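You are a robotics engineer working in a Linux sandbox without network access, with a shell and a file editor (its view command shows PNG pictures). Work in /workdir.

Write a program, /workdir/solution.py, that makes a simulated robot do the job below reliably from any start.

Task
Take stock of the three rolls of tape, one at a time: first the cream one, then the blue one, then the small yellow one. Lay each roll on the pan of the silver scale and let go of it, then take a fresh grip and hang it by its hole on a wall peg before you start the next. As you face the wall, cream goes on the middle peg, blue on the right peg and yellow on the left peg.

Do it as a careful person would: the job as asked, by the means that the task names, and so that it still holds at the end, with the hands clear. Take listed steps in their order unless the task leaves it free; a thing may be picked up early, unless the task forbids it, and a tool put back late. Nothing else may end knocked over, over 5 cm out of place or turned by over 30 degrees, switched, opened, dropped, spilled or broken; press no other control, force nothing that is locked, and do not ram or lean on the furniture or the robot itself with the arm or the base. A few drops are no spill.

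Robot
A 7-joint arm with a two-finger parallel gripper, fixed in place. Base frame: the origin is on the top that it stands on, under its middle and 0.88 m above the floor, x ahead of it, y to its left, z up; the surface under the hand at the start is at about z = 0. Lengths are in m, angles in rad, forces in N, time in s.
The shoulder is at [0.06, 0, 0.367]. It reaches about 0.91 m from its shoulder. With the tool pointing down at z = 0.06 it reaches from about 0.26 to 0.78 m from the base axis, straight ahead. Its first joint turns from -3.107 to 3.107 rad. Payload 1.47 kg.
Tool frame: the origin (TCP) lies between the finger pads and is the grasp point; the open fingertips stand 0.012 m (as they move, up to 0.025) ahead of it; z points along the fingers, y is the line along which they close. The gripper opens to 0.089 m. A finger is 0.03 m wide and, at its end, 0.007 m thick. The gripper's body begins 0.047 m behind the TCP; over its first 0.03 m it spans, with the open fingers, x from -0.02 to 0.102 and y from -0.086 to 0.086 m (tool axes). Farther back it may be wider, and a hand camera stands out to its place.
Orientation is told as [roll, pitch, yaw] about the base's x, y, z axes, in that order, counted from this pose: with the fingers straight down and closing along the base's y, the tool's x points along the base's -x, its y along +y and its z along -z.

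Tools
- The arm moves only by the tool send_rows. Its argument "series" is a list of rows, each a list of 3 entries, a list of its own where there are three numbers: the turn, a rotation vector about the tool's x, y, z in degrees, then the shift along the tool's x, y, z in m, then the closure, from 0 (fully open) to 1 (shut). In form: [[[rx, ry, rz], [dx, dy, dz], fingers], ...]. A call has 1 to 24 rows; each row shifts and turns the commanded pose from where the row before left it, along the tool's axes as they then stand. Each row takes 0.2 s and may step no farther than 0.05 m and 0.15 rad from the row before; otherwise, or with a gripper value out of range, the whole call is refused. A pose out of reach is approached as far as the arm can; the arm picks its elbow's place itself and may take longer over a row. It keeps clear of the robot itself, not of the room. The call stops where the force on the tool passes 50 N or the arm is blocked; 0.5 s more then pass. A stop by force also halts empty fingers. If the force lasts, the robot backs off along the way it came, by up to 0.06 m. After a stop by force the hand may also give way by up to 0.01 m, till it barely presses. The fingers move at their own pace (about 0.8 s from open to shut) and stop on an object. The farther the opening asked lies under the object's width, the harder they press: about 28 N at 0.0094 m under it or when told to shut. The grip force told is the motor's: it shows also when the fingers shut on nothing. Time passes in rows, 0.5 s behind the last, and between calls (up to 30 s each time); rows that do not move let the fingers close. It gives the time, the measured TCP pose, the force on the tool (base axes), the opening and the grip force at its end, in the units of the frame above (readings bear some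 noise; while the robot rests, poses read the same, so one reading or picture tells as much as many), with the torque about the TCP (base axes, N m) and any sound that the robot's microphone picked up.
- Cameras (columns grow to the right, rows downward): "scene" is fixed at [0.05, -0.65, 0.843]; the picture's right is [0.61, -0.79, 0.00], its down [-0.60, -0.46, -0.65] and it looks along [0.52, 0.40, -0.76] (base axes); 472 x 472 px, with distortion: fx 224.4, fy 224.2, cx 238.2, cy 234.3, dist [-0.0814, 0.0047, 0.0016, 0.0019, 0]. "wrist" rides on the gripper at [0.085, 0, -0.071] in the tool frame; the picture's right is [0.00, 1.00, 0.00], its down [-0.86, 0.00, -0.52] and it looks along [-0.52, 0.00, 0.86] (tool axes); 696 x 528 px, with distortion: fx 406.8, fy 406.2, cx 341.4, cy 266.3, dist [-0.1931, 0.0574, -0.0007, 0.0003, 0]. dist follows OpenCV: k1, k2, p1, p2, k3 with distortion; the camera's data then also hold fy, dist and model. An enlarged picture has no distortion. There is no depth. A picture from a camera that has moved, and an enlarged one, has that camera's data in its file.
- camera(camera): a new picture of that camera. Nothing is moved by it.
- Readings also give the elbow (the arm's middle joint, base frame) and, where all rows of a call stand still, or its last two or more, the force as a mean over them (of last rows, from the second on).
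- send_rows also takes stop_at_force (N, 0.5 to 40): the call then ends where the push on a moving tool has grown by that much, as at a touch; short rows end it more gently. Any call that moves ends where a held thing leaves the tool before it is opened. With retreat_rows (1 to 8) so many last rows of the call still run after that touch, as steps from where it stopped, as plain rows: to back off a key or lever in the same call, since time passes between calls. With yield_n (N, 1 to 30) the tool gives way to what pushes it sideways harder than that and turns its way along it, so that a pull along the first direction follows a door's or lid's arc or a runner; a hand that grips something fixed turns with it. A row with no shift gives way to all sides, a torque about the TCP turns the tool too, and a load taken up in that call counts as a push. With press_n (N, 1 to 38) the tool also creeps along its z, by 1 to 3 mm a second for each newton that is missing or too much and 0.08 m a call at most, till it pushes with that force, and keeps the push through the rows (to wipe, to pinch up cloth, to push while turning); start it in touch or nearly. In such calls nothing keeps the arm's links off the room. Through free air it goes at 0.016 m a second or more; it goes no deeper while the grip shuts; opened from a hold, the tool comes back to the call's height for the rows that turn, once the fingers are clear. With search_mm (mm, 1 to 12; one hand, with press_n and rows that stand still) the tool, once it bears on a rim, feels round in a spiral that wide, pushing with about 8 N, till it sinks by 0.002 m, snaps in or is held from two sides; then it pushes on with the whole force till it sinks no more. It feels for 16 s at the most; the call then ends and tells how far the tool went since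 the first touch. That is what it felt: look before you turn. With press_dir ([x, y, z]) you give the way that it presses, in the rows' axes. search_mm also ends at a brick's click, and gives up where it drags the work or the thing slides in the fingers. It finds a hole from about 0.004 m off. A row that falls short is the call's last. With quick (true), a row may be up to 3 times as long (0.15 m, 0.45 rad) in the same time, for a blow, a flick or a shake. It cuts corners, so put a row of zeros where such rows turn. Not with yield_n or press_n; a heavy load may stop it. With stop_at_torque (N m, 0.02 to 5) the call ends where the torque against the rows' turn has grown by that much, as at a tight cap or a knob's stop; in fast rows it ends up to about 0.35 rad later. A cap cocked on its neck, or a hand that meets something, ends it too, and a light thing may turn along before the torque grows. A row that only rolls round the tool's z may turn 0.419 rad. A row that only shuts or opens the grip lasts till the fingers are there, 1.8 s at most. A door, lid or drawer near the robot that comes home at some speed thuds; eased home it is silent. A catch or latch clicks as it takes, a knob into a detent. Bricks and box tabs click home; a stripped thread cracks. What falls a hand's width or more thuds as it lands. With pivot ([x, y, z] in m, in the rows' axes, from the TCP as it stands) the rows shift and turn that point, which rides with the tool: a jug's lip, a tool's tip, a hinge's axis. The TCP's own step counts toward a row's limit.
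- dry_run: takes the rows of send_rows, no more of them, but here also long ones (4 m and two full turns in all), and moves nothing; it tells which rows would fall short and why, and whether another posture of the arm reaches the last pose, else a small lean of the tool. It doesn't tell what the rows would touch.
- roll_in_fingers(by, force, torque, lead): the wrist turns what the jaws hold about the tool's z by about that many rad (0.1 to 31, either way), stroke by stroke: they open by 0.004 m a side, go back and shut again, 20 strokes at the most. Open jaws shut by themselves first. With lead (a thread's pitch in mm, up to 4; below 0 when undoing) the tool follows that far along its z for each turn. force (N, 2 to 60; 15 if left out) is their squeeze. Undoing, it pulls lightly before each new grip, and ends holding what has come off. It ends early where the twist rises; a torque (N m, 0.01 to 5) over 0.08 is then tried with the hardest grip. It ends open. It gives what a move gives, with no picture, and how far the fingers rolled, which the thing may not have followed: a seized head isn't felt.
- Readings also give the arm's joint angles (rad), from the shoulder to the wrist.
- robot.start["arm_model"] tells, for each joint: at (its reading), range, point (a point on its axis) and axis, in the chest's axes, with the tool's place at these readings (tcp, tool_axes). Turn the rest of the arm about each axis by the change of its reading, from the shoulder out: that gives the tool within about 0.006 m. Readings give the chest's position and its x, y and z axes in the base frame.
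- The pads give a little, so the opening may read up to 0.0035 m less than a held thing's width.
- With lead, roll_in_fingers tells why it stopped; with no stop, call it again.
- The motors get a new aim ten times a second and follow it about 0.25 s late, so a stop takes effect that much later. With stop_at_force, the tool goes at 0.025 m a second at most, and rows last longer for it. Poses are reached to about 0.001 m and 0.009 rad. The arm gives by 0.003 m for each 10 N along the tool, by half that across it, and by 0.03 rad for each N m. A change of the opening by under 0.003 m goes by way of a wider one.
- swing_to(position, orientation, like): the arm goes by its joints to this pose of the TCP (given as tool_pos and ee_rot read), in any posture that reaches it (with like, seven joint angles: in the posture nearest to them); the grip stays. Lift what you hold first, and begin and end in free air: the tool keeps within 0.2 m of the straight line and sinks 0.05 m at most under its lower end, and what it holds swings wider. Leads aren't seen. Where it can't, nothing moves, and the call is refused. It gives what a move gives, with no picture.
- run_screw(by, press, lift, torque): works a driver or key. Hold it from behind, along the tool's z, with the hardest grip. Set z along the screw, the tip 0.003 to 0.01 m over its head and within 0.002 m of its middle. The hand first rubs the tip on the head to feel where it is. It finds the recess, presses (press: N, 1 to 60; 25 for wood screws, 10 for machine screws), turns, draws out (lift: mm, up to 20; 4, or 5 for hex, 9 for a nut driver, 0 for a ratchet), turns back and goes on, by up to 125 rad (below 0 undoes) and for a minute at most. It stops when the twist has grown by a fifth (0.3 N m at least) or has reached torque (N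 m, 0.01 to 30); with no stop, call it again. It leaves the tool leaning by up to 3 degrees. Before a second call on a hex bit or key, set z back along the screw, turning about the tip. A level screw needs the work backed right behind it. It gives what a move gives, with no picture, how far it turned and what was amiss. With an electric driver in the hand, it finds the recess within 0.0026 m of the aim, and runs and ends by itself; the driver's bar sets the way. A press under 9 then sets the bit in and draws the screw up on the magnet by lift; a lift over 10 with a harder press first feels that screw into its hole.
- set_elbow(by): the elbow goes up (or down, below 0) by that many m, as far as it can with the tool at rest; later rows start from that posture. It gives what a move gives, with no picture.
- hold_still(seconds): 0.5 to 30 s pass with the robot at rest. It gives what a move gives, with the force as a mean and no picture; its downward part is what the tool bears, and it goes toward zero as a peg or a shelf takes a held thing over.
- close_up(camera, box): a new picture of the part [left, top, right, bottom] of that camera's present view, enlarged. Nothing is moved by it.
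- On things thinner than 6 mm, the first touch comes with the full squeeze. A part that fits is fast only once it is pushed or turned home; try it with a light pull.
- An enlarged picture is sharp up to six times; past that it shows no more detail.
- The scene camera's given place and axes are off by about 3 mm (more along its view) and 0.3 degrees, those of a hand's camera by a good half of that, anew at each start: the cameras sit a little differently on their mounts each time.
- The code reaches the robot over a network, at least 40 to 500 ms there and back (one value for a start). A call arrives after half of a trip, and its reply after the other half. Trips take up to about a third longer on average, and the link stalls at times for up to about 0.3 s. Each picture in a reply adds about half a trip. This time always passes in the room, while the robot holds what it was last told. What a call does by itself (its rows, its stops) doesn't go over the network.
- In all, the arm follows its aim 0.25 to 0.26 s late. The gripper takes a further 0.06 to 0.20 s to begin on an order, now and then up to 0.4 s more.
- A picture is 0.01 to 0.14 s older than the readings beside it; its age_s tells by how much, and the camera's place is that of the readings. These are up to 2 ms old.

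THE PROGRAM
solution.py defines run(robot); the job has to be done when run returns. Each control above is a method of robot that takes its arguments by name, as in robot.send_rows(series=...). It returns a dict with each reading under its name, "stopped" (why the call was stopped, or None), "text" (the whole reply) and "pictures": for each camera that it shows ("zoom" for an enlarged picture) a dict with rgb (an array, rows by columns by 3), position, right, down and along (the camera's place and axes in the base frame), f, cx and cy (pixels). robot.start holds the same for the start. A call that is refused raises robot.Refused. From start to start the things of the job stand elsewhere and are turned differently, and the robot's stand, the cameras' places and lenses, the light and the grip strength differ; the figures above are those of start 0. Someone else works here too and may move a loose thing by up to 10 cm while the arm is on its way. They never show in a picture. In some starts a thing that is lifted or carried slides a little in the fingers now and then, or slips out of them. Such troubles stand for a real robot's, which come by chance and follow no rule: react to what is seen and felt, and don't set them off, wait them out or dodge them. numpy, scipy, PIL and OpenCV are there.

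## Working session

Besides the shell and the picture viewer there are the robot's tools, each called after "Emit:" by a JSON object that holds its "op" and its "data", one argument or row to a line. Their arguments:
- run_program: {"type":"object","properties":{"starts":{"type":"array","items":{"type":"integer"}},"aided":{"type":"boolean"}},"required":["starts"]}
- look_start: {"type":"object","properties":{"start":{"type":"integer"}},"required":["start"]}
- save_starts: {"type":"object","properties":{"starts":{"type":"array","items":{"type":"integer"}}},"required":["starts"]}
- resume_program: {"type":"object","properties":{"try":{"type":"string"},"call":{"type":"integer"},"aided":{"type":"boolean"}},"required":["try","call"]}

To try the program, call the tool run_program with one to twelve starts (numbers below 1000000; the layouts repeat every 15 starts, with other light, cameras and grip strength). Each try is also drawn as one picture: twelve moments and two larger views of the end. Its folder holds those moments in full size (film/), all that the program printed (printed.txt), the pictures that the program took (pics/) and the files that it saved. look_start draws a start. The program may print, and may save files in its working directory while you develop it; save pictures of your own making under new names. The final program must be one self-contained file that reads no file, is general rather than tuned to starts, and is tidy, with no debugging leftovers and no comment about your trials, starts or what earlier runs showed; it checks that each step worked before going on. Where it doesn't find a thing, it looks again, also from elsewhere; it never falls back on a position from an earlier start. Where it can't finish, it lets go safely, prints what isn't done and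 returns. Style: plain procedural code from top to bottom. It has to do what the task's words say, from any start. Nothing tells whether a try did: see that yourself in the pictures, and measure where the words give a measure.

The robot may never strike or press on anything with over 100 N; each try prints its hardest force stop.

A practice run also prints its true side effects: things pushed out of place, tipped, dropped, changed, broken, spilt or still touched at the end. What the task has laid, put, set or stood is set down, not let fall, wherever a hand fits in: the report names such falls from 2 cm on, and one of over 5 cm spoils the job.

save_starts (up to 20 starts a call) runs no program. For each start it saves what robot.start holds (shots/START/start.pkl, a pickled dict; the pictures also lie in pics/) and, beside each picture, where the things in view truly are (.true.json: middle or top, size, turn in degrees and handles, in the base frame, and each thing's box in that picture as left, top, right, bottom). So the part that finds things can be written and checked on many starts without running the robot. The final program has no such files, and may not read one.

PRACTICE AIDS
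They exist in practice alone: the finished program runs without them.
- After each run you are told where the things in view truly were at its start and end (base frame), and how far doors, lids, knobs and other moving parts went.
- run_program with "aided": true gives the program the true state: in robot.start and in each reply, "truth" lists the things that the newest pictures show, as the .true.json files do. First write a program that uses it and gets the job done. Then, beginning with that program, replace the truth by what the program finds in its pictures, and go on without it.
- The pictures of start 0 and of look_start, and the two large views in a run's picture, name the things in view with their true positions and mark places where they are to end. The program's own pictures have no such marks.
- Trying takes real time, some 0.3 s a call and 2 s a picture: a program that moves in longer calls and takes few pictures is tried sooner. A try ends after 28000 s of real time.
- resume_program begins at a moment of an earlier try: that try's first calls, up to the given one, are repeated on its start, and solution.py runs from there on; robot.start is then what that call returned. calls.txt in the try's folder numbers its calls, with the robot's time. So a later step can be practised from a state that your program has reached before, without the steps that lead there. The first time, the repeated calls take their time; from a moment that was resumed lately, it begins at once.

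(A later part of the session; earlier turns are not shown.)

```bash
cd /workdir/dev; cat p0_head.py p1_core.py
```

```text
"""Weigh three rolls of tape, one at a time, and hang each on its wall peg."""
import itertools
import warnings

import cv2
import numpy as np
from scipy import ndimage
from scipy.spatial.transform import Rotation

UP = np.array([0.0, 0.0, 1.0])
TOOL_DOWN = np.diag([-1.0, 1.0, -1.0])

# The rolls in the order of the job: radii of the tape, its core and the hole; pegs count from the left.
ROLLS = {
    "cream": {"outer": 0.056, "core": 0.041, "hole": 0.038, "thick": 0.025, "peg": 1},
    "blue": {"outer": 0.056, "core": 0.041, "hole": 0.038, "thick": 0.025, "peg": 2},
    "yellow": {"outer": 0.031, "core": 0.0205, "hole": 0.0175, "thick": 0.019, "peg": 0},
}
SCALE_HALF = np.array([0.108, 0.084])
SCALE_TOP = 0.018
PAN_OFFSET = 0.018
PAN_HALF = 0.070
# A peg's centre line as (out from the rail, up): a rod with a raised tip.
PEG_LINE = np.array([[0.0, 0.0], [0.090, 0.0], [0.106, 0.016]])
PEG_RADIUS = 0.003
RAIL_DEPTH = 0.010
# A parts bin, its first axis towards its low front; the walls are boxes given by middle and half size.
BIN_HALF = np.array([0.1175, 0.083])
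BIN_FLOOR, BIN_FRONT, BIN_HEIGHT = 0.004, 0.05, 0.10
BIN_WALLS = np.array([
    [[0, -0.081, 0], [0.1175, 0.002, BIN_HEIGHT]], [[0, 0.081, 0], [0.1175, 0.002, BIN_HEIGHT]],
    [[0.1155, -0.075, 0], [0.002, 0.008, BIN_HEIGHT]], [[0.1155, 0.075, 0], [0.002, 0.008, BIN_HEIGHT]],
    [[-0.1125, 0, 0], [0.005, 0.083, BIN_HEIGHT]], [[0.1155, 0, 0], [0.002, 0.083, BIN_FRONT]],
])
CLUTTER_HEIGHT = 0.30

# The robot's own stand and camera mast, and the hand camera in the tool frame.
PLATE_MIDDLE = np.array([0.005, 0.043, 0.085])
PLATE_HALF = np.array([0.140, 0.178, 0.016])
MAST = np.array([-0.10, 0.165])
CAMERA_PLACE = np.array([0.085, 0.0, -0.071])
CAMERA_AXES = np.array([[0.0, 1.0, 0.0], [-0.856, 0.0, -0.517], [-0.517, 0.0, 0.856]])
WIDE_OPEN = 0.089
HOVER = 0.07
LEAST_ROOM = 0.004
LEAN_BACK = 0.75    # the shoulder's limit that keeps the elbow off the mast

# How well a roll's outline has to match a picture (0 to 1): to confirm it, to find it, to look no further.
POOR_FIT, FAIR_FIT, GOOD_FIT = 0.28, 0.40, 0.50

# Balls that wrap the arm when all joints read zero: link (-1 is the foot), x, y, z, radius.
ARM_BALLS = np.array([
    [-1, 0.060, 0.000, 0.140, 0.062], [-1, 0.060, 0.000, 0.210, 0.058], [0, 0.060, 0.000, 0.285, 0.058],
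    [0, 0.060, -0.015, 0.367, 0.062], [1, 0.060, 0.065, 0.367, 0.060], [1, 0.060, 0.050, 0.450, 0.062],
    [1, 0.060, 0.000, 0.530, 0.055], [2, 0.080, 0.000, 0.600, 0.055], [2, 0.113, 0.010, 0.660, 0.058],
    [3, 0.113, -0.060, 0.660, 0.055], [3, 0.060, -0.050, 0.715, 0.062], [3, 0.035, 0.000, 0.790, 0.050],
    [4, 0.035, 0.000, 0.860, 0.048], [4, 0.035, -0.045, 0.930, 0.045], [4, 0.035, -0.060, 1.000, 0.045],
    [5, 0.035, 0.010, 1.002, 0.045], [5, -0.041, 0.000, 1.002, 0.048], [5, -0.025, 0.000, 1.050, 0.052],
])

ARM = {}     # the arm's kinematic chain
NOW = {}     # the latest readings, and what the hand holds
ROOM = {}    # all that has been seen of the room
RANDOM = np.random.default_rng(0)


# ---------------------------------------------------------------- geometry

def unit(v):
    v = np.asarray(v, float)
    return v / np.linalg.norm(v, axis=-1, keepdims=True)


def turn(axis, angle):
    return Rotation.from_rotvec(unit(axis) * angle).as_matrix()


def level(angle):
    return np.array([np.cos(angle), np.sin(angle), 0.0])


def frame_along(z):
    """Axes (as columns) whose third one is z."""
    z = unit(z)
    x = unit(np.cross(z, UP if abs(z[2]) < 0.9 else level(0.0)))
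    return np.column_stack([x, np.cross(z, x), z])


def box_distance(offsets, half):
    d = np.abs(offsets) - half
    return np.linalg.norm(np.maximum(d, 0), axis=-1) + np.minimum(d.max(-1), 0)


def segment_distance(points, a, b):
    along = np.clip((points - a) @ (b - a) / ((b - a) @ (b - a)), 0, 1)
    return np.linalg.norm(points - a - along[..., None] * (b - a), axis=-1)


def roll_distance(points, name, centre, axis):
    size = ROLLS[name]
    along = (points - centre) @ axis
    radial = np.sqrt(np.maximum(((points - centre) ** 2).sum(-1) - along ** 2, 0))
    offsets = np.stack([radial - (size["outer"] + size["hole"]) / 2, along], -1)
    return box_distance(offsets, np.array([size["outer"] - size["hole"], size["thick"]]) / 2)


def circle(centre, axis, radius, count):
    angles = np.arange(count) * 2 * np.pi / count
    return centre + radius * np.column_stack([np.cos(angles), np.sin(angles)]) @ frame_along(axis)[:, :2].T


def at_wall(right, out, height):
    """The point so far to the right (facing the wall), out from the wall and above the bench."""
    return right * ROOM["right"] + (out + ROOM["wall"]) * ROOM["out"] + height * UP


def peg_points(foot):
    return foot + PEG_LINE @ np.array([ROOM["out"], UP])


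# ---------------------------------------------------------------- the arm's kinematics

def load_arm(start):
    model = start["arm_model"]
    chest, origin = np.array(start["chest axes"]).T, np.array(start["chest position"])
    axes = unit(np.array(model["axis"]) @ chest.T)
    cross = np.array([np.cross(np.eye(3), axis) for axis in axes])
    ARM.clear()
    ARM.update(at=np.array(model["at"]), limits=np.array(model["range"]).T, axes=axes, cross=cross,
               points=np.array(model["point"]) @ chest.T + origin, tcp=chest @ model["tcp"] + origin,
               tool=chest @ np.array(model["tool_axes"]).T)
    ARM["limits"][0, 1] = -LEAN_BACK
    turns, shifts = link_poses(np.zeros(7))
    links = ARM_BALLS[:, 0].astype(int)
    ARM["balls"] = np.einsum("kji,kj->ki", turns[0, links], ARM_BALLS[:, 1:4] - shifts[0, links])


def link_poses(joints):
    """Turn and shift of the seven links, and last of the foot, for each row of joint angles."""
    change = np.atleast_2d(joints) - ARM["at"]
    turns, shifts = np.tile(np.eye(3), (len(change), 8, 1, 1)), np.zeros((len(change), 8, 3))
    for i, (cross, point) in enumerate(zip(ARM["cross"], ARM["points"])):
        angle = change[:, i, None, None]
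        turns[:, i] = turns[:, i - 1] @ (np.eye(3) + np.sin(angle) * cross + (1 - np.cos(angle)) * (cross @ cross))
        shifts[:, i] = (turns[:, i - 1] - turns[:, i]) @ point + shifts[:, i - 1]
    return turns, shifts


def tool_poses(joints):
    turns, shifts = link_poses(joints)
    return turns[:, 6] @ ARM["tcp"] + shifts[:, 6], turns[:, 6] @ ARM["tool"]


def solve_joints(places, axes, seeds, rounds=40):
    """Joint angles near the seeds for these tool poses, and which of them were reached."""
    joints = np.array(np.atleast_2d(seeds), float)
    places, axes = np.broadcast_to(places, (len(joints), 3)), np.broadcast_to(axes, (len(joints), 3, 3))
    todo = np.arange(len(joints))
    for _ in range(rounds):
        turns, shifts = link_poses(joints[todo])
        tcp = turns[:, 6] @ ARM["tcp"] + shifts[:, 6]
        twist = Rotation.from_matrix(axes[todo] @ (turns[:, 6] @ ARM["tool"]).transpose(0, 2, 1)).as_rotvec()
        error = np.hstack([places[todo] - tcp, 0.3 * twist])
        spins = np.einsum("nkij,kj->nki", turns[:, :7], ARM["axes"])
        pivots = np.einsum("nkij,kj->nki", turns[:, :7], ARM["points"]) + shifts[:, :7]
        rates = np.concatenate([np.cross(spins, tcp[:, None] - pivots), 0.3 * spins], 2)
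        step = (rates @ np.linalg.solve(rates.transpose(0, 2, 1) @ rates + 4e-4 * np.eye(6), error[..., None]))[..., 0]
        step /= np.maximum(1, np.abs(step).max(1, keepdims=True) / 0.4)
        joints[todo] = np.clip(joints[todo] + step, ARM["limits"][0] + 0.08, ARM["limits"][1] - 0.08)
        todo = todo[np.linalg.norm(error, axis=1) > 2e-4]
        if not len(todo):
            break
    return joints, ~np.isin(np.arange(len(joints)), todo)


def elbow_up_seeds(places, axes):
    """Rough, slightly scattered elbow-up postures for these tool poses."""
    wrist = places - 0.25 * axes[:, :, 2] - ARM["points"][1]
    reach = np.clip(np.linalg.norm(wrist, axis=1), 0.18, 0.62)
    bend = np.arccos((reach ** 2 - 0.298 ** 2 - 0.351 ** 2) / (2 * 0.298 * 0.351))
    seeds = RANDOM.normal(0, [0.3, 0.1, 0.5, 0.05, 1.0, 0.1, 0], (len(places), 7))
    seeds[:, 0] += np.arctan2(wrist[:, 1], wrist[:, 0])
    seeds[:, 1] += np.arctan2(np.hypot(wrist[:, 0], wrist[:, 1]), wrist[:, 2]) - 0.55 * bend - 0.18
    seeds[:, 3] += bend + 0.4
    seeds[:, 5] += np.pi - np.arccos(np.clip(-axes[:, 2, 2], -1, 1)) - seeds[:, 1] - seeds[:, 3]
    rest = tool_poses(seeds)[1].transpose(0, 2, 1) @ axes
    seeds[:, 6] = np.arctan2(rest[:, 1, 0] - rest[:, 0, 1], rest[:, 0, 0] + rest[:, 1, 1])
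    return seeds


# ---------------------------------------------------------------- clearances

def fingertip(opening):
    """How far the fingertips stand ahead of the TCP; they swing on links."""
    return np.sqrt(0.055 ** 2 - (opening / 2 - 0.009) ** 2) - 0.030


def grip_width(name):
    """A small roll is gripped across; a large one by its wall, with a flat pad bridging the hollow side."""
    size = ROLLS[name]
    if 2 * size["outer"] < WIDE_OPEN - 0.015:
        return 2 * size["outer"]
    return size["outer"] - np.sqrt(size["hole"] ** 2 - 0.015 ** 2)


def hand_balls(opening, held=None):
    """Balls (x, y, z, radius) in the tool frame: the hand's body, and the pads with what they hold."""
    gap, tip = opening / 2, fingertip(opening)
    body = [(0, 0, -0.165, 0.043), (0, -0.045, -0.165, 0.014), (0.087, 0, -0.076, 0.022), (0.060, 0, -0.105, 0.015)]
    pads = []
    for side in (-1, 1):
        pads += [(x, side * (gap + 0.0035), tip - z, 0.005) for x in (-0.011, 0, 0.011) for z in (0.004, 0.017, 0.030)]
        body += [(x, side * (gap + 0.011), tip - 0.044, 0.011) for x in (-0.008, 0.008)]
        body += [(0, side * (gap + 0.026), tip - 0.061, 0.015), (0, side * (0.041 + 0.72 * gap), tip - 0.081, 0.014),
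                 (0, side * 0.034, -0.066, 0.022), (0, side * 0.012, -0.066, 0.022), (0, side * 0.026, -0.095, 0.031),
                 (0, side * 0.020, -0.128, 0.038), (-0.045, side * 0.012, -0.090, 0.018),
                 (-0.045, side * 0.012, -0.115, 0.018)]
    if held:
        name, centre, axis = held
        size = ROLLS[name]
        radius = size["thick"] / 2
        pads += [(*point, radius) for point in circle(centre, axis, size["outer"] - radius + 0.002, 16)]
    return np.array(body), np.array(pads)


def robot_balls(joints, opening, held=None):
    """Centres of the balls of arm, hand body and pads for each posture; their radii; where the pads begin."""
    turns, shifts = link_poses(joints)
    links = ARM_BALLS[:, 0].astype(int)
    arm = np.einsum("nkij,kj->nki", turns[:, links], ARM["balls"]) + shifts[:, links]
    body, pads = hand_balls(opening, held)
    hand = np.vstack([body, pads])
    tips = (hand[:, :3] @ ARM["tool"].T + ARM["tcp"]) @ turns[:, 6].transpose(0, 2, 1) + shifts[:, 6, None]
    return np.concatenate([arm, tips], 1), np.r_[ARM_BALLS[:, 4], hand[:, 3]], len(ARM_BALLS) + len(body)


def obstacle_distances(points):
    """Distance of the points from each known obstacle, by its name."""
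    found = {"bench": points[..., 2], "low things": points[..., 2] - 0.035,
             "plate": box_distance(points - PLATE_MIDDLE, PLATE_HALF),
             "mast": np.linalg.norm(points[..., :2] - MAST, axis=-1) - 0.04,
             "mast head": np.linalg.norm(points - [*MAST, 1.1], axis=-1) - 0.15}
    if "wall" in ROOM:
        out = points @ ROOM["out"] - ROOM["wall"]
        found["wall"] = out - RAIL_DEPTH
        if "pegs" not in ROOM:
            found["peg room"] = np.maximum(out - 0.12, points[..., 2] - 0.5)
    else:
        found["wall"] = 0.50 - np.linalg.norm(points[..., :2], axis=-1)
    for i, foot in enumerate(ROOM.get("pegs", [])):
        root, bend, tip = peg_points(foot)
        rod, hook = segment_distance(points, root, bend), segment_distance(points, bend, tip)
        found["peg", i] = np.minimum(rod, hook) - PEG_RADIUS
    for name, (centre, axis) in ROOM["rolls"].items():
        found[name] = roll_distance(points, name, centre, axis)
    if "scale" in ROOM:
        middle, axes = ROOM["scale"]
        found["scale"] = box_distance((points - middle) @ axes + SCALE_TOP * UP, np.r_[SCALE_HALF, SCALE_TOP])
    if "bin" in ROOM:
        middle, axes = ROOM["bin"]
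        found["bin"] = np.min([box_distance((points - middle) @ axes - at, half) for at, half in BIN_WALLS], axis=0)
    if "clutter" in ROOM:
        corner, cell, grid = ROOM["clutter"]
        cells = np.moveaxis((points - corner) / cell, -1, 0)
        above = np.maximum(cells[2] - grid.shape[2], 0) * cell
        found["clutter"] = np.hypot(ndimage.map_coordinates(grid, cells, order=1, mode="nearest"), above)
    else:
        found["clutter"] = points[..., 2] - CLUTTER_HEIGHT
    return found


def clearance(joints, opening, held=None, touching=()):
    """Least free room round the robot in each posture; pads and load may be close to what they are touching."""
    joints = np.atleast_2d(joints)
    if len(joints) > 1500:
        return np.concatenate([clearance(part, opening, held, touching) for part in np.array_split(joints, 2)])
    centres, radii, first_pad = robot_balls(joints, opening, held)
    first_hand, first_free = len(ARM_BALLS), 6
    padded = radii + 0.012 * (np.arange(len(radii)) < first_hand)
    least = np.full(len(joints), np.inf)
    for name, distance in obstacle_distances(centres[:, first_free:]).items():
        room = distance - padded[first_free:]
        if name in touching:
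            room = room[:, :(first_hand if name in (*ROLLS, "low things") else first_pad) - first_free]
        least = np.minimum(least, room.min(1))
    for near, far in ((slice(0, 8), slice(13, None)), (slice(8, 14), slice(first_hand, None))):
        apart = np.linalg.norm(centres[:, near, None] - centres[:, None, far], axis=-1) - radii[near, None] - radii[far]
        least = np.minimum(least, apart.min((1, 2)) + 0.005)
    return least


# ---------------------------------------------------------------- moving

def note(reply):
    NOW.update(place=np.array(reply["tool_pos"]), joints=np.array(reply["joint angles"]), opening=reply["grip_width"],
               axes=Rotation.from_euler("xyz", reply["ee_rot"]).as_matrix() @ TOOL_DOWN,
               stopped=reply["stopped"])
    dbg("  t", reply["t"], reply["tool_pos"], reply["grip_width"], reply["wrist_force"], reply["stopped"] or "", [k for k in reply if k not in DBG["keys"]] or "") if reply["stopped"] or DBG["all"] or set(reply) - DBG["keys"] else None  # DBG
    return not reply["stopped"]


def postures(places, axes, tries=3):
    """Postures for the tool poses: their joint angles, and the index of the pose that each one reaches."""
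    index = np.tile(np.arange(len(places)), tries + 1)
    seeds = elbow_up_seeds(places[index], axes[index])
    seeds[:len(places), :6] = NOW["joints"][:6]
    joints, reached = solve_joints(places[index], axes[index], seeds)
    return joints[reached], index[reached]


def distance_to_go(joints):
    return 0.5 * np.linalg.norm((joints - NOW["joints"]) * [1, 1, 1, 1, 0.6, 0.6, 0.35], axis=1)


def awkwardness(joints):
    """A cost for postures that are twisted, stretched or near a joint's end."""
    slack = np.minimum(joints - ARM["limits"][0], ARM["limits"][1] - joints)
    return (0.35 * joints[:, 2] ** 2 + 0.1 * joints[:, 4] ** 2
            + 4 * np.maximum(0.35 - slack, 0).sum(1) + 2 * np.maximum(0.9 - joints[:, 3], 0))


def ways_clear(starts, ends, needed):
    """Which straight joint moves keep the room that needed(postures) asks for."""
    starts, ends = np.broadcast_arrays(np.atleast_2d(starts), np.atleast_2d(ends))
    clear = np.ones(len(starts), bool)
    fine = int(np.abs((ends - starts) * [1, 1, 1, 1, 0.6, 0.6, 0.3]).max(initial=0) / 0.025) + 3
    for count in (5, fine):
        if clear.any():
            steps = np.linspace(starts[clear], ends[clear], count, axis=1).reshape(-1, 7)
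            fits = clearance(steps, NOW["opening"], NOW["held"]) >= needed(steps)
            clear[clear] = fits.reshape(-1, count).all(1)
    return clear


def plan_way(goal, margin=0.035):
    """Waypoints in joint space from the present posture to the goal, or None."""
    start = NOW["joints"]
    ends = np.array([start, goal])
    end_places, end_room = tool_poses(ends)[0], clearance(ends, NOW["opening"], NOW["held"]) - 0.004

    def needed(joints):
        away = np.linalg.norm(tool_poses(joints)[0][:, None] - end_places, axis=-1)
        return np.minimum(margin, (end_room + 0.25 * np.maximum(away - 0.04, 0)).min(1))

    if ways_clear(start, goal, needed)[0]:
        return [goal]
    for spread in (0.15, 0.3, 0.5, 0.8):
        vias = start + RANDOM.uniform(0.1, 0.9, (250, 1)) * (goal - start) + RANDOM.normal(0, spread, (250, 7))
        vias = np.clip(vias, ARM["limits"][0] + 0.1, ARM["limits"][1] - 0.1)
        vias = vias[clearance(vias, NOW["opening"], NOW["held"]) > margin]
        vias = vias[np.argsort(np.linalg.norm(vias - start, axis=1) + np.linalg.norm(vias - goal, axis=1))][:60]
        from_start, to_goal = ways_clear(start, vias, needed), ways_clear(vias, goal, needed)
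        if (from_start & to_goal).any():
            return [vias[from_start & to_goal][0], goal]
        pairs = np.array([(a, b) for a in vias[from_start][:6] for b in vias[to_goal][:6]]).reshape(-1, 2, 7)
        linked = pairs[ways_clear(pairs[:, 0], pairs[:, 1], needed)]
        if len(linked) and spread > 0.2:
            return [*linked[0], goal]
    return None


def rows_through(places, axes):
    """Rows of send_rows that take the tool through these poses."""
    rows, last_place, last_axes = [], NOW["place"], NOW["axes"]
    for place, stand in zip(places, axes):
        twist = Rotation.from_matrix(last_axes.T @ stand).as_rotvec(degrees=True)
        rows.append([twist.tolist(), ((place - last_place) @ last_axes).tolist(), NOW["closure"]])
        last_place, last_axes = place, stand
    return rows


def send(robot, rows, **options):
    """Send the rows; True if they ran to their end."""
    try:
        return note(robot.send_rows(series=rows, **options))
    except robot.Refused:
        dbg("ROWS REFUSED")  # DBG
        NOW["stopped"] = None
        return False


def swing(robot, joints):
    """Go to a nearby posture; where the arm finds no swing, lead the tool along the same way in rows."""
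    places, axes = tool_poses(np.linspace(NOW["joints"], joints, 21)[1:])
    with warnings.catch_warnings():
        warnings.simplefilter("ignore")
        angles = Rotation.from_matrix(axes[-1] @ TOOL_DOWN).as_euler("xyz")
    try:
        return note(robot.swing_to(position=places[-1].tolist(), orientation=angles.tolist(), like=joints.tolist()))
    except robot.Refused:
        dbg("refused", NOW["joints"].round(2).tolist(), np.round(joints, 2).tolist())  # DBG
        return send(robot, rows_through(places, axes))


def load_lost():
    return bool(NOW["held"]) and NOW["opening"] < grip_width(NOW["held"][0]) - 0.008


def travel(robot, goal):
    """Go to a posture on a clear way, in short legs, and plan anew wherever the arm leaves the plan."""
    for _ in range(3):
        way = None if load_lost() else plan_way(goal)
        if way is None:
            dbg("no way") if not load_lost() else None  # DBG
            return False
        legs = []
        for last, corner in zip([NOW["joints"]] + way, way):
            count = int(np.abs((corner - last) * [1, 1, 1, 1, 0.8, 0.8, 0.5]).max() / 0.5) + 1
            legs += list(np.linspace(last, corner, count + 1)[1:])
        for joints in legs:
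            if not swing(robot, joints) or load_lost():
                return False
            dbg("off plan", joints.round(2), NOW["joints"].round(2), "room %.3f" % clearance(NOW["joints"], NOW["opening"], NOW["held"])[0]) if np.abs(NOW["joints"] - joints).max() > 0.25 else None  # DBG
            if joints is not legs[-1] and np.abs(NOW["joints"] - joints).max() > 0.25:
                break
        else:
            return True
    return False


def move_straight(robot, place, axes, step=0.015, guard=None):
    """Move the tool in a straight line; with a guard (N) a touch ends the move. True if it arrived."""
    shift = place - NOW["place"]
    twist = Rotation.from_matrix(NOW["axes"].T @ axes).as_rotvec()
    count = min(24, int(max(np.linalg.norm(shift) / step, np.linalg.norm(twist) / 0.08)) + 1)
    shares = np.arange(1, count + 1)[:, None] / count
    rows = rows_through(NOW["place"] + shares * shift, NOW["axes"] @ Rotation.from_rotvec(shares * twist).as_matrix())
    options = {"stop_at_force": guard} if guard else {}
    return send(robot, rows, **options) and np.linalg.norm(NOW["place"] - place) < 0.005


def set_fingers(robot, opening):
    NOW["closure"] = float(np.clip(1 - opening / WIDE_OPEN, 0, 1))
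    send(robot, [[[0, 0, 0], [0, 0, 0], NOW["closure"]]])
```

```bash
cd /workdir/dev; cat p2_pic.py
```

```text
# ---------------------------------------------------------------- pictures

def project(view, points):
    """Pixels of the points; those well outside the field of view land far off the picture."""
    local = (points - view["position"]) @ view["axes"].T
    depth = np.maximum(local[..., 2], 1e-4)
    x, y = np.clip(local[..., 0] / depth, -9, 9), np.clip(local[..., 1] / depth, -9, 9)
    k1, k2, p1, p2, k3 = view.get("dist", np.zeros(5))
    r2 = np.minimum(x * x + y * y, 2.5)
    gain = 1 + r2 * (k1 + r2 * (k2 + r2 * k3))
    u = x * gain + 2 * p1 * x * y + p2 * (r2 + 2 * x * x)
    v = y * gain + 2 * p2 * x * y + p1 * (r2 + 2 * y * y)
    return np.stack([view["cx"] + view["f"] * u, view["cy"] + view.get("fy", view["f"]) * v], -1).astype(np.float32)


def sample(image, pixels):
    """The image's values at the pixels (zero outside it)."""
    flat = pixels.reshape(-1, 2)
    padded = np.zeros((-(-len(flat) // 1024) * 1024, 2), np.float32)
    padded[:len(flat)] = flat
    values = cv2.remap(image, padded.reshape(-1, 1024, 2), None, cv2.INTER_LINEAR)
    return values.reshape(len(padded), -1)[:len(flat)].reshape(pixels.shape[:-1] + image.shape[2:])


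def outline_mask(view, solids):
    """Mask of the pixels that the convex solids, each given by points, cover."""
    mask = np.zeros(view["rgb"].shape[:2], np.uint8)
    for points in solids:
        points = points[(points - view["position"]) @ view["axes"][2] > 0.015]
        if len(points) > 2:
            cv2.fillConvexPoly(mask, cv2.convexHull(np.round(project(view, points)).astype(np.int32)), 1)
    return mask > 0


def box_points(middle, axes, half):
    steps = np.linspace(-1, 1, 7)
    return middle + (np.stack(np.meshgrid(steps, steps, [-1, 1]), -1).reshape(-1, 3) * half) @ axes.T


def body_solids():
    centres, radii, _ = robot_balls(NOW["joints"], NOW["opening"])
    shell = unit(box_points(0, np.eye(3), 1.0)[::3])
    solids = [centre + 1.15 * radius * shell for centre, radius in zip(centres[0, :14], radii)]
    return solids + [box_points(PLATE_MIDDLE, np.eye(3), PLATE_HALF + 0.003)]


def finger_solids():
    gap, tip = NOW["opening"] / 2, fingertip(NOW["opening"])
    parts = (([0, gap + 0.0035, tip - 0.022], [0.017, 0.0055, 0.023]),
             ([0, gap + 0.011, tip - 0.046], [0.018, 0.010, 0.011]),
             ([0, gap + 0.022, tip - 0.064], [0.012, 0.020, 0.014]))
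    return [box_points(NOW["place"] + NOW["axes"] @ (np.array(middle) * [1, side, 1]), NOW["axes"], half)
            for side in (-1, 1) for middle, half in parts]


def free_of(view, solids):
    """One where neither the solids nor the picture's border are in the way, else zero."""
    return np.pad(~outline_mask(view, solids)[2:-2, 2:-2], 2).astype(np.float32)


def held_pose():
    _, centre, axis = NOW["held"]
    return NOW["place"] + NOW["axes"] @ centre, NOW["axes"] @ axis


def camera_error(view):
    """How far the hand camera sits from its given place, in tool axes, measured on the outline of the open pads."""
    gap, tip = NOW["opening"] / 2 + 0.001, fingertip(NOW["opening"])
    corners = np.array([[0.015, gap + 0.007, tip - 0.018], [0.015, gap + 0.007, tip], [0.015, gap, tip],
                        [-0.015, gap, tip], [-0.015, gap, tip - 0.040]])
    edges = np.linspace(corners[[0, 2, 3]], corners[[1, 3, 4]], 16, axis=1)[:, 2:-2]
    edges = np.vstack([edges, edges * [1, -1, 1]])
    light = view["rgb"].mean(2, dtype=np.float32)

    def score(errors, blur):
        pixels = project(view, NOW["place"] + (edges - errors[:, None, None]) @ NOW["axes"].T)
        across = unit(pixels[:, :, -1:] - pixels[:, :, :1])[..., ::-1] * [1, -1] * (1 + 5 * blur)
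        one, other = sample(light, pixels + across), sample(light, pixels - across)
        return (np.abs(one - other) / (np.maximum(one, other) + 1)).mean((1, 2))

    error, contrast = best_fit(score, [0.002] * 3)
    dbg("camera error", (1000 * error).round(1), round(float(contrast), 2))  # DBG
    return error if contrast > 0.2 and np.linalg.norm(error) < 0.012 else np.zeros(3)


def prepare(picture):
    """A view: the picture with its log colours and a mask of what the robot itself doesn't hide."""
    view = dict(picture, axes=np.array([picture["right"], picture["down"], picture["along"]]))
    if "camera error" not in ARM:
        ARM["camera error"] = camera_error(view)
    view["position"] = picture["position"] + NOW["axes"] @ ARM["camera error"]
    logs = np.log(cv2.GaussianBlur(picture["rgb"].astype(np.float32), (0, 0), 0.8) + 8)
    red, green, blue = np.moveaxis(logs, -1, 0)
    view["colour"] = np.dstack([logs.mean(2), red - blue, green - (red + blue) / 2])
    view["free"] = free_of(view, body_solids() + finger_solids())
    view["rolls"] = dict(ROOM["rolls"])
    if NOW["held"]:
        view["rolls"][NOW["held"][0]] = held_pose()
    if "grey" not in ROOM:
        light, warm, tint = np.moveaxis(view["colour"], -1, 0)
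        pale = view["colour"][(light > np.median(light) - 0.3) & (np.abs(warm) < 0.35) & (np.abs(tint) < 0.1)]
        counts, edges = np.histogram(pale[:, 1], np.arange(-0.2, 0.35, 0.005))
        counts = ndimage.gaussian_filter1d(counts.astype(float), 3)
        peaks = (counts == ndimage.maximum_filter1d(counts, 15)) & (counts > 0.3 * counts.max())
        ROOM["grey"] = np.median(pale[np.abs(pale[:, 1] - edges[:-1][peaks][0]) < 0.03], axis=0) * [0, 1, 1]
    view["colour"] -= ROOM["grey"].astype(np.float32)
    view["layers"] = np.dstack([view["colour"], view["free"]])
    return view


def snapshot(robot):
    picture = robot.camera(camera="wrist")["pictures"]["wrist"]
    dbg_save(picture)  # DBG
    return prepare(picture)


def is_wood(colour):
    return (colour[..., 1] > 0.085) & (colour[..., 1] < 0.55) & (np.abs(colour[..., 2] - 0.02) < 0.06)


def bin_paints(colour):
    """Masks of the two bins' colours, green and red."""
    _, warm, tint = np.moveaxis(colour, -1, 0)
    return np.array([(tint > 0.2) & (np.abs(warm) < 0.35), (tint < -0.15) & (warm > 0.4)])


def plane_points(middle, half, cell, axes=np.eye(3)):
    """A square grid of points in the plane of the first two axes; columns run along the first."""
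    steps = np.arange(-round(half / cell), round(half / cell) + 1) * cell
    return middle + steps[None, :, None] * axes[:, 0] + steps[:, None, None] * axes[:, 1]


def look_at(robot, target, eyes):
    """Take a picture of the target from one of these camera places; the earlier ones are preferred."""
    upper_middle = turn([1, 0, 0], -0.13) @ CAMERA_AXES
    places, axes, rank = [], [], []
    for i, eye in enumerate(eyes):
        for spin in np.arange(0, 2 * np.pi, np.pi / 8):
            axes.append(frame_along(target - eye) @ turn(UP, spin) @ upper_middle)
            places.append(eye - axes[-1] @ CAMERA_PLACE)
            rank.append(i)
    joints, index = postures(np.array(places), np.array(axes))
    roomy = clearance(joints, NOW["opening"], NOW["held"]) > 0.03
    joints, index = joints[roomy], index[roomy]
    for i in np.argsort(distance_to_go(joints) + awkwardness(joints) + 0.6 * np.array(rank)[index])[:5]:
        if travel(robot, joints[i]):
            return snapshot(robot)
    return None


# ---------------------------------------------------------------- the wall

def find_wall(views):
    """The bench is a long rectangle of wood; the wall rises behind the long side that is farther from the robot."""
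    cell = 0.004
    grid = plane_points(np.zeros(3), 1.1, cell)
    wood = seen = np.zeros(grid.shape[:2], bool)
    for view in views:
        layers = sample(view["layers"], project(view, grid))
        seen = seen | (layers[..., 3] > 0.99)
        wood = wood | ndimage.binary_opening(is_wood(layers) & (layers[..., 3] > 0.99), iterations=2)
    patches = ndimage.label(wood)[0]
    wood &= np.bincount(patches.ravel())[patches] * cell ** 2 > 0.02
    if not wood.any():
        return False
    rim = wood & ~ndimage.binary_erosion(wood) & ndimage.binary_erosion(seen, iterations=5)
    slope = np.stack(np.gradient(ndimage.gaussian_filter(wood.astype(float), 3))[::-1], -1)
    bench, points, normals = grid[wood][::7, :2], grid[rim][:, :2], unit(slope[rim] + 1e-9)

    def side(inward):
        """The points of the longest straight piece of rim that faces this way and has hardly any wood beyond it."""
        outer = points[(normals @ inward > 0.9) & (points @ inward < np.percentile(bench @ inward, 2))]
        in_line = np.abs((outer @ inward)[:, None] - outer @ inward) < 0.006
        return outer[in_line[in_line.sum(1).argmax()]] if len(outer) else outer

    ways = np.array([level(angle)[:2] for angle in np.radians(np.arange(0, 360, 0.5))]).reshape(4, -1, 2)
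    ways = ways[:, np.argmax([sum(len(side(way)) for way in four) for four in ways.transpose(1, 0, 2)])]
    pairs = [(side(way), side(-way), way) for way in ways]
    pairs = [(back, front, way) for back, front, way in pairs if min(len(back), len(front)) * cell > 0.08
             and abs(front.mean(0) @ way) < -back.mean(0) @ way < 1.0 - front.mean(0) @ way]
    dbg("sides", [(round(len(b) * cell, 2), round(len(f) * cell, 2), round(b.mean(0) @ w, 3), round(f.mean(0) @ w, 3)) for b, f, w in pairs])  # DBG
    if not pairs:
        return False
    back, front, way = min(pairs, key=lambda pair: (pair[1].mean(0) - pair[0].mean(0)) @ pair[2])
    across = np.linalg.svd(np.vstack([back - back.mean(0), front - front.mean(0)]), full_matrices=False)[2][1]
    out = np.r_[across * np.sign(across @ way), 0]
    ROOM.update(out=out, right=np.cross(UP, out), wall=back.mean(0) @ out[:2] - cell / 2)
    return True
```

```bash
cd /workdir/dev; cat p3_see.py
```

```text
# ---------------------------------------------------------------- fitting shapes to pictures

def best_fit(score, spread, rounds=12, count=250):
    """The offsets from zero that maximise score(offsets, blur), by ever narrower random search; and their score."""
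    middle, spread = np.zeros(len(spread)), np.array(spread, float)
    cloud = np.diag(spread)
    for i in range(rounds):
        trials = middle + RANDOM.normal(size=(count, len(spread))) @ cloud
        trials[0] = middle
        best = trials[np.argsort(-score(trials, max(0.0, 1 - 2 * i / rounds)))[:count // 10]]
        cloud = np.linalg.cholesky(np.cov(np.vstack([best, middle]).T) + np.diag((0.01 * spread) ** 2 + 1e-14)).T * 1.1
        middle = best[:8].mean(0)
    return middle, score(middle[None], 0.0)[0]


def correlate(image, kernel):
    return cv2.filter2D(image.astype(np.float32), -1, kernel.astype(np.float32), borderType=cv2.BORDER_CONSTANT)


# ---------------------------------------------------------------- the pegs

def peg_samples():
    """Points along a peg from its foot, and the peg's direction at each."""
    root, bend, tip = peg_points(np.zeros(3))
    points = np.vstack([np.linspace(root, bend, 12)[1:], np.linspace(bend, tip, 7)[1:-1]])
    return points, np.array([unit(bend - root)] * 11 + [unit(tip - bend)] * 5)


def dark_line(view, points, across):
    """How much darker each point is than both its neighbours across, and whether all three are in view."""
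    middle, left, right = (sample(view["layers"], project(view, points + side * across)) for side in (0, -1, 1))
    seen = np.minimum(left[..., 3], right[..., 3]) > 0.99
    return np.clip(np.minimum(left[..., 0], right[..., 0]) - middle[..., 0], -0.02, 0.08) * seen, seen


def peg_feet(rows):
    """The three feet of each row of pegs, which is given as (right, out, height, spacing)."""
    right, out, height, spacing = np.moveaxis(np.asarray(rows)[..., None, None], -3, 0)
    return at_wall(right + spacing * np.array([[-1], [0], [1]]), out, height)


def peg_plainness(views, rows, blur=0.0, part=slice(None)):
    """How plainly each of the three pegs of each row shows in the views."""
    points, directions = (array[part] for array in peg_samples())
    points = peg_feet(rows)[:, :, None] + points
    darkness, count = 0, 0
    for view in views:
        across = unit(np.cross(directions, points[0] - view["position"])) * (0.0045 + 0.003 * blur)
        dark, seen = dark_line(view, points, across)
        darkness, count = darkness + dark.sum(2), count + seen.sum(2)
    return darkness / np.maximum(count, 2 * len(directions))


def fit_pegs(views, row):
    """The row of pegs refined on the views, or None unless all three show; the raised tips fix its depth."""
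    row = row + best_fit(lambda shifts, blur: peg_plainness(views, row + shifts, blur).sum(1), [0.003] * 4)[0]
    slid = row + np.arange(-0.03, 0.03, 0.001)[:, None] * [0, 1, 0, 0]
    row = slid[np.argmax(peg_plainness(views, slid, part=slice(11, None)).sum(1))]
    row = row + best_fit(lambda shifts, blur: peg_plainness(views, row + shifts).sum(1), [0.0012] * 4, rounds=6)[0]
    dbg("pegs", row.round(4), peg_plainness(views, [row]).round(3))  # DBG
    plainness = peg_plainness(views, [row])
    return row if plainness.min() > 0.012 and plainness.mean() > 0.025 else None


def find_pegs(views):
    """Search the wall for three evenly spaced pegs in a level row."""
    cell = 0.0025
    rights, heights, gaps = np.arange(-1.0, 1.0, cell), np.arange(0.25, 0.6, cell), range(48, 130)
    grid = at_wall(rights[None, :, None], RAIL_DEPTH, heights[:, None, None])
    darkness, count = 0, 0
    points = peg_samples()[0][:11:2]
    for view in views:
        for point in points:
            dark, seen = dark_line(view, grid + point, 0.007 * ROOM["right"])
            darkness, count = darkness + dark, count + seen
    plain = np.sqrt(np.maximum(ndimage.gaussian_filter(darkness / np.maximum(count, 2 * len(points)), 0.8), 0))
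    scores = np.array([plain * np.roll(plain, gap, 1) * np.roll(plain, -gap, 1) for gap in gaps])
    k, i, j = np.unravel_index(np.argmax(scores), scores.shape)
    return fit_pegs(views, np.array([rights[j], RAIL_DEPTH, heights[i], gaps[k] * cell]))


# ---------------------------------------------------------------- the rolls

def tape_likeness(colour, name):
    """Up to 1: how much the colours look like this roll's tape. Blue speaks against cream, which has the same shape."""
    light, warm, tint = np.moveaxis(colour, -1, 0)
    blue = np.clip((-warm - 0.15) / 0.15, 0, 1) * (tint < 0.15)
    if name == "blue":
        return blue
    if name == "yellow":
        return np.clip((warm - 0.15) / 0.10, 0, 1) * np.clip((tint - 0.035) / 0.03, 0, 1) * (tint < 0.5 * warm)
    return np.clip((0.20 - warm) / 0.10, 0.15, 1) * (warm > -0.08) * (np.abs(tint) < 0.15) * (light > 4.2) - blue


def roll_score(views, name, centres, axes, blur=0.0):
    """From 0 to 1: how well the views show the roll at each pose, by the three near and the two far rims."""
    size = ROLLS[name]
    band = (size["outer"] + size["core"]) / 2
    radii = np.array([size["outer"], size["core"], size["hole"], size["outer"], size["hole"], band, size["outer"]])
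    heights = np.array([0.5, 0.5, 0.5, -0.5, -0.5, 0.5, 0.0]) * size["thick"]
    first = unit(np.cross(axes, frame_along(axes[0])[:, 0]))
    angles = np.arange(48)[:, None] * np.pi / 24
    spokes = first[:, None] * np.cos(angles) + np.cross(axes, first)[:, None] * np.sin(angles)
    total, count, coloured, samples = 0, 0, 0, 0
    for view in views:
        towards = view["position"] - centres
        over, aside = (axes * towards).sum(1, keepdims=True), (spokes * towards[:, None]).sum(2)
        normals = axes * np.sign(over)
        pixels = project(view, centres[:, None, None] + heights[:, None, None] * normals[:, None, None]
                         + radii[:, None, None] * spokes[:, None])
        tangents = np.roll(pixels[:, :5], 1, 2) - np.roll(pixels[:, :5], -1, 2)
        reach = np.float32(0.8 + (0.0005 + 0.002 * blur) * view["f"] / np.linalg.norm(towards[0]))
        tangents /= np.linalg.norm(tangents, axis=-1, keepdims=True) + 1e-6
        across = tangents[..., ::-1] * np.float32([reach, -reach])
        one, other = (sample(view["layers"], pixels[:, :5] + side * across) for side in (-1, 1))
        seen = np.minimum(one[..., 3], other[..., 3]) > 0.99
        seen[:, :3] &= np.abs(over[..., None]) > size["thick"] / 2
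        seen[:, 3] &= aside > size["outer"]
        seen[:, 4] &= hole_shows(size, towards, np.abs(over), aside)
        change = (one - other)[..., :3] * np.float32([1, 1.5, 1.5])
        step = np.sqrt(np.maximum((change * np.roll(change, 1, 2)).sum(3), 0))
        total, count = total + (step / (step + 0.12) * seen).sum((1, 2)), count + seen.sum((1, 2))
        tape = sample(view["layers"], pixels[:, 5:])
        shown = (tape[..., 3] > 0.99) & seen[:, [0, 3]]
        coloured = coloured + (tape_likeness(tape[..., :3], name) * shown).sum((1, 2))
        samples = samples + shown.sum((1, 2))
    return total / np.maximum(count, 120) * np.clip(0.2 + 3 * coloured / np.maximum(samples, 1), 0, 1)


def hole_shows(size, towards, over, aside):
    """Which points of the hole's far rim can be seen through the hole, from so far over and aside of its centre."""
    share = size["thick"] / (over + size["thick"] / 2)
    lateral = (towards ** 2).sum(1, keepdims=True) - over ** 2
    rest = (1 - share) * size["hole"]
    return rest ** 2 + 2 * share * rest * aside + share ** 2 * lateral < size["hole"] ** 2


def fit_roll(views, name, centre, axis, shifts, tilts=()):
    """Refine a roll's pose; shifts and tilts are the directions in which it is uncertain, by their lengths."""
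    shifts, tilts = np.array(shifts), np.array(tilts).reshape(-1, 3)

    def poses(offsets):
        turns = Rotation.from_rotvec(offsets[:, len(shifts):] @ tilts)
        return centre + offsets[:, :len(shifts)] @ shifts, turns.apply(np.array(axis))

    def score(trials, blur):
        return roll_score(views, name, *poses(trials), blur) - 0.003 * (trials ** 2).sum(1)

    offsets, best = best_fit(score, np.ones(len(shifts) + len(tilts)),
                             rounds=10 + 2 * len(tilts), count=100 + 50 * len(tilts))
    centres, axes = poses(offsets[None])
    return centres[0], axes[0], best


def flat_roll_spots(view, name, floor, middle, half):
    """The likeliest centres, within a square, of this roll if it lies flat on a floor of that height."""
    size, cell = ROLLS[name], 0.002
    grid = plane_points(np.r_[middle[:2], floor + size["thick"]], half + size["outer"], cell)
    pixels = project(view, grid)
    colour = sample(view["colour"], pixels)
    free = ndimage.binary_erosion(sample(view["free"], pixels) > 0.99, iterations=2)
    slope_y, slope_x = np.gradient(cv2.GaussianBlur(colour, (0, 0), 0.7) * [1, 1.5, 1.5], axis=(0, 1))
    weight = free / ((slope_x ** 2 + slope_y ** 2).sum(2) + 0.02 ** 2)
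    spot = plane_points(np.zeros(3), size["outer"] + 0.004, cell)
    radius, angle = np.hypot(spot[..., 0], spot[..., 1]), np.arctan2(spot[..., 1], spot[..., 0])
    rims = sum(np.exp(-((radius - r) / 0.0018) ** 2) / r for r in (size["outer"], (size["core"] + size["hole"]) / 2))
    face = (radius > size["core"] + 0.002) & (radius < size["outer"] - 0.002)
    roundness = (correlate((slope_x ** 2 - slope_y ** 2).sum(2) * weight, rims * np.cos(2 * angle))
                 + correlate((2 * slope_x * slope_y).sum(2) * weight, rims * np.sin(2 * angle))) / rims.sum()
    score = roundness * np.maximum(correlate(tape_likeness(colour, name) * free, face / face.sum()), 0)
    peaks = (score == ndimage.maximum_filter(score, 15)) & (score > 0.08)
    return grid[peaks][np.argsort(-score[peaks])[:2]] - size["thick"] / 2 * UP


def find_flat_roll(views, name, middle, half):
    """Centre, axis and score of the roll where it lies flat, on the bench or on the scale; or None."""
    fits = []
    for view in views:
        for floor in (0.0, SCALE_TOP):
            for spot in flat_roll_spots(view, name, floor, middle, half):
                if floor == floor_at(spot) and all(np.linalg.norm(spot - fit[0]) > 0.006 for fit in fits):
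                    fits.append(fit_roll(views, name, spot, UP, 0.005 * np.eye(3)[:2]))
    return max(fits, key=lambda fit: fit[2], default=None)


# ---------------------------------------------------------------- the scale

def floor_at(point):
    if "scale" not in ROOM:
        return 0.0
    middle, axes = ROOM["scale"]
    return SCALE_TOP if (np.abs((point - middle) @ axes)[:2] < SCALE_HALF).all() else 0.0


def roll_solid(name, centre, axis, extra):
    size = ROLLS[name]
    rim = circle(centre, axis, size["outer"] + extra, 24)
    return np.vstack([rim + side * size["thick"] / 2 * axis for side in (-1, 1)])


def steel_layers(view):
    """Per pixel: +1 for bare grey, -1 for wood or paint, 0 where a roll or the robot hides the view; and the mask."""
    hiding = [roll_solid(name, *pose, 0.003) for name, pose in view["rolls"].items()]
    free = view["free"] * ~outline_mask(view, hiding)
    _, warm, tint = np.moveaxis(view["colour"], -1, 0)
    grey = np.minimum((0.07 - warm) / 0.07, np.minimum(warm + 0.28, 0.09 - np.abs(tint)) / 0.03)
    return np.dstack([np.clip(grey, -1, 1) * free, free]).astype(np.float32)


def fit_scale(views, middle, angle, spread):
    """The scale's middle and the angle of its length, refined on its outline; and the outline's contrast (up to 2)."""
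    steps = np.linspace(-0.75, 0.75, 14)
    normals = np.repeat([[1, 0], [-1, 0], [0, 1], [0, -1]], len(steps), axis=0)
    outline = (normals + np.tile(steps, 4)[:, None] * np.abs(normals[:, ::-1])) * SCALE_HALF
    layers = [steel_layers(view) for view in views]

    def score(trials, blur):
        turns = Rotation.from_rotvec((angle + trials[:, 2:]) * UP).as_matrix()[:, :, :2]
        total, count = 0, 0
        for view, layer in zip(views, layers):
            for reach in (0.003 + 0.006 * blur, 0.009 + 0.012 * blur):
                inside, outside = (sample(layer, project(view, middle + trials[:, None] * [1, 1, 0] + (
                    outline + side * reach * normals) @ turns.transpose(0, 2, 1))) for side in (-1, 1))
                seen = np.minimum(inside[..., 1], outside[..., 1]) > 0.99
                total, count = total + ((inside[..., 0] - outside[..., 0]) * seen).sum(1), count + seen.sum(1)
        return total / np.maximum(count, len(outline))

    offsets, contrast = best_fit(score, [spread, spread, 6 * spread])
    return middle + offsets * [1, 1, 0], angle + offsets[2], contrast


def find_scale(views, middle, half):
    """The middle of the scale's top within a square, the angle of its length, and its contrast."""
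    cell = 0.005
    grid = plane_points(np.r_[middle[:2], SCALE_TOP], half + 0.15, cell)
    summed = sum(sample(steel_layers(view), project(view, grid)) for view in views)
    grey = summed[..., 0] / np.maximum(summed[..., 1], 1)
    if "wall" in ROOM:
        grey *= grid @ ROOM["out"] > ROOM["wall"]
    spot, scores = plane_points(np.zeros(3), 0.16, cell), []
    angles = np.radians(np.arange(0, 180, 5))
    for angle in angles:
        edge = box_distance((spot @ turn(UP, angle))[..., :2], SCALE_HALF)
        inside, around = edge < -0.003, (edge > 0.003) & (edge < 0.02)
        scores.append(correlate(grey, inside / inside.sum() - around / around.sum()))
    k, row, column = np.unravel_index(np.argmax(scores), np.shape(scores))
    return fit_scale(views, grid[row, column], angles[k], 0.005)


def display_marks(views, middle, angle):
    """How much dark print the end of the scale in this direction shows, or None if it is hidden."""
    along, across = np.meshgrid(np.arange(0.070, 0.102, 0.001), np.arange(-0.072, 0.072, 0.001))
    strip = middle + along[..., None] * level(angle) + across[..., None] * level(angle + np.pi / 2)
    marks = []
    for view in views:
        pixels = project(view, strip)
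        light, seen = sample(view["colour"], pixels)[..., 0], sample(steel_layers(view), pixels)[..., 1] > 0.99
        if seen.mean() > 0.9:
            light = np.where(seen, light, np.median(light))
            marks.append(np.clip(ndimage.grey_closing(light, 23) - light - 0.05, 0, 0.3)[seen].mean())
    return max(marks, default=None)


def update_scale(views, middle, half):
    """Look for the scale within a square and note it, with its first axis towards the display."""
    middle, angle, contrast = find_scale(views, middle, half)
    marks = [display_marks(views, middle, angle + end) for end in (0, np.pi)]
    dbg("scale", middle.round(4), round(np.degrees(angle), 1), round(contrast, 2), marks)  # DBG
    if contrast < 0.8:
        return False
    if "scale" in ROOM and abs(ROOM["scale"][1][:, 0] @ level(angle)) > 0.7:
        reverse = ROOM["scale"][1][:, 0] @ level(angle) < 0
    elif marks != [None, None]:
        reverse = np.argmax([0.02 if mark is None else mark for mark in marks])
    else:
        return False
    ROOM["scale"] = (middle, turn(UP, angle + np.pi * reverse))
    return True


def scale_in_place(views):
    """Whether the views show the scale's outline where it was noted, and not clearly better anywhere near."""
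    middle, axes = ROOM["scale"]
    angle = np.arctan2(axes[1, 0], axes[0, 0])
    noted, nearby = (fit_scale(views, middle, angle, spread)[2] for spread in (0.002, 0.02))
    dbg("scale there? %.2f %.2f" % (noted, nearby))  # DBG
    return noted > max(0.45, nearby - 0.3)


def pan_middle():
    middle, axes = ROOM["scale"]
    return middle - PAN_OFFSET * axes[:, 0]


def lies_on_pan(name):
    centre, axis = ROOM["rolls"][name]
    off_middle = np.abs((centre - pan_middle()) @ ROOM["scale"][1])[:2].max()
    return axis @ UP > 0.99 and off_middle < PAN_HALF + 0.005 - ROLLS[name]["outer"]


def note_roll(views, name, fit, least_score):
    """Note the roll's fitted pose if the fit is good enough; says whether it was."""
    dbg("roll", name, fit and (fit[0].round(4), fit[1].round(2), round(float(fit[2]), 2)))  # DBG
    if fit is None or fit[2] < least_score:
        return False
    for rolls in [ROOM["rolls"]] + [view["rolls"] for view in views]:
        rolls[name] = fit[:2]
    return True


# ---------------------------------------------------------------- everything else on the bench

def bin_edges():
    """Points on the twelve edges of a bin, in its own frame, and the way outward from each."""
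    outward = np.array([way for way in itertools.product((-1, 0, 1), repeat=3) if way.count(0) == 1])[:, None]
    points = (outward + np.linspace(-0.8, 0.8, 7)[:, None] * (outward == 0) + UP) * np.r_[BIN_HALF, BIN_HEIGHT / 2]
    points[(outward[:, 0] == [1, 0, 1]).all(1), :, 2] = BIN_FRONT
    return points.reshape(-1, 3), np.repeat(outward[:, 0], 7, axis=0)


def update_bin(views, spot):
    """If the views show a bin's floor at this spot, fit that bin's outline and note it."""
    spot = spot * [1, 1, 0]
    shares = bin_paints(np.vstack([sample(view["colour"], project(view, spot[None])) for view in views])).mean(1)
    if shares.max() < 0.5:
        return False
    layers = [np.dstack([bin_paints(view["colour"])[shares.argmax()], view["free"]]) for view in views]
    edges, outward = bin_edges()

    def poses(trials):
        angles = np.arctan2(ROOM["out"][1], ROOM["out"][0]) + trials[:, 2:]
        return spot + trials * [1, 1, 0], Rotation.from_rotvec(angles * UP).as_matrix()

    def score(trials, blur):
        middles, turns = poses(trials)
        contrasts = []
        for view, layer in zip(views, layers):
            for reach in (0.002 + 0.008 * blur, 0.006 + 0.025 * blur):
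                inside, outside = (sample(layer, project(view, middles[:, None] + (
                    edges + side * reach * outward) @ turns.transpose(0, 2, 1))) for side in (-1, 1))
                seen = np.minimum(inside[..., 1], outside[..., 1]) > 0.99
                contrasts.append(((inside[..., 0] - outside[..., 0]) * seen).mean(1))
        return np.mean(contrasts, axis=0)

    offsets, contrast = max((best_fit(score, [0.035, 0.035, 0.06]) for _ in range(3)), key=lambda fit: fit[1])
    dbg("bin", poses(offsets[None])[0].round(4), "%.1f deg" % np.degrees(offsets[2]), "%.2f" % contrast)  # DBG
    if contrast < 0.15:
        return False
    ROOM["bin"] = tuple(part[0] for part in poses(offsets[None]))
    return True


def in_bin(points, margin=0.0):
    if "bin" not in ROOM:
        return np.False_
    middle, axes = ROOM["bin"]
    return box_distance(((points - middle) @ axes)[..., :2], BIN_HALF) < margin


def update_clutter(views):
    """Carve the space over the bench: all is taken as solid until a view shows a known surface through it."""
    cell, corner = 0.01, np.array([-0.95, -0.95, 0.015])
    if "solid" not in ROOM:
        ROOM["solid"] = np.ones((191, 191, round(CLUTTER_HEIGHT / cell) - 1), bool)
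        ROOM["wood"] = np.zeros((191, 191), np.uint8)
    ground = corner * [1, 1, 0] + cell * np.stack(np.meshgrid(range(191), range(191), 0, indexing="ij"), -1)[:, :, 0]
    for view in views:
        wood = is_wood(view["colour"]) & (view["free"] > 0)
        known = [roll_solid(name, *pose, 0.005) for name, pose in view["rolls"].items() if pose[0][2] < 0.04]
        if "scale" in ROOM:
            middle, axes = ROOM["scale"]
            known.append(box_points(middle - SCALE_TOP / 2 * UP, axes, np.r_[SCALE_HALF + 0.006, SCALE_TOP / 2]))
        floor = np.full(wood.shape, 1.0, np.float32)
        floor[bin_paints(view["colour"]).any(0)] = BIN_HEIGHT
        floor[ndimage.binary_closing(wood | outline_mask(view, known), iterations=2)] = 0
        cells = np.argwhere(ROOM["solid"])
        points = corner + cell * cells
        seen = sample(np.dstack([floor, view["free"]]), project(view, points))
        ROOM["solid"][tuple(cells[(seen[:, 1] > 0.99) & (seen[:, 0] < points[:, 2])].T)] = False
        bare = sample(wood.astype(np.float32), project(view, ground)) > 0.9
        ROOM["wood"] |= ndimage.binary_opening(bare, iterations=2)
    bench = cv2.fillConvexPoly(np.zeros_like(ROOM["wood"]), cv2.convexHull(cv2.findNonZero(ROOM["wood"])), 1) > 0
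    off_plate = box_distance((ground - PLATE_MIDDLE)[..., :2], PLATE_HALF[:2]) > 0.01
    bench = ndimage.binary_erosion(bench, iterations=3) & off_plate & ~in_bin(ground, 0.02)
    solid = ROOM["solid"] & (bench & (ground @ ROOM["out"] > ROOM["wall"] + 0.03))[..., None]
    solid = np.logical_and.accumulate(ndimage.binary_closing(solid, np.ones((1, 1, 3))) | solid, axis=2)
    ROOM["clutter"] = (corner, cell, (ndimage.distance_transform_edt(~solid) - 0.5) * cell)
```

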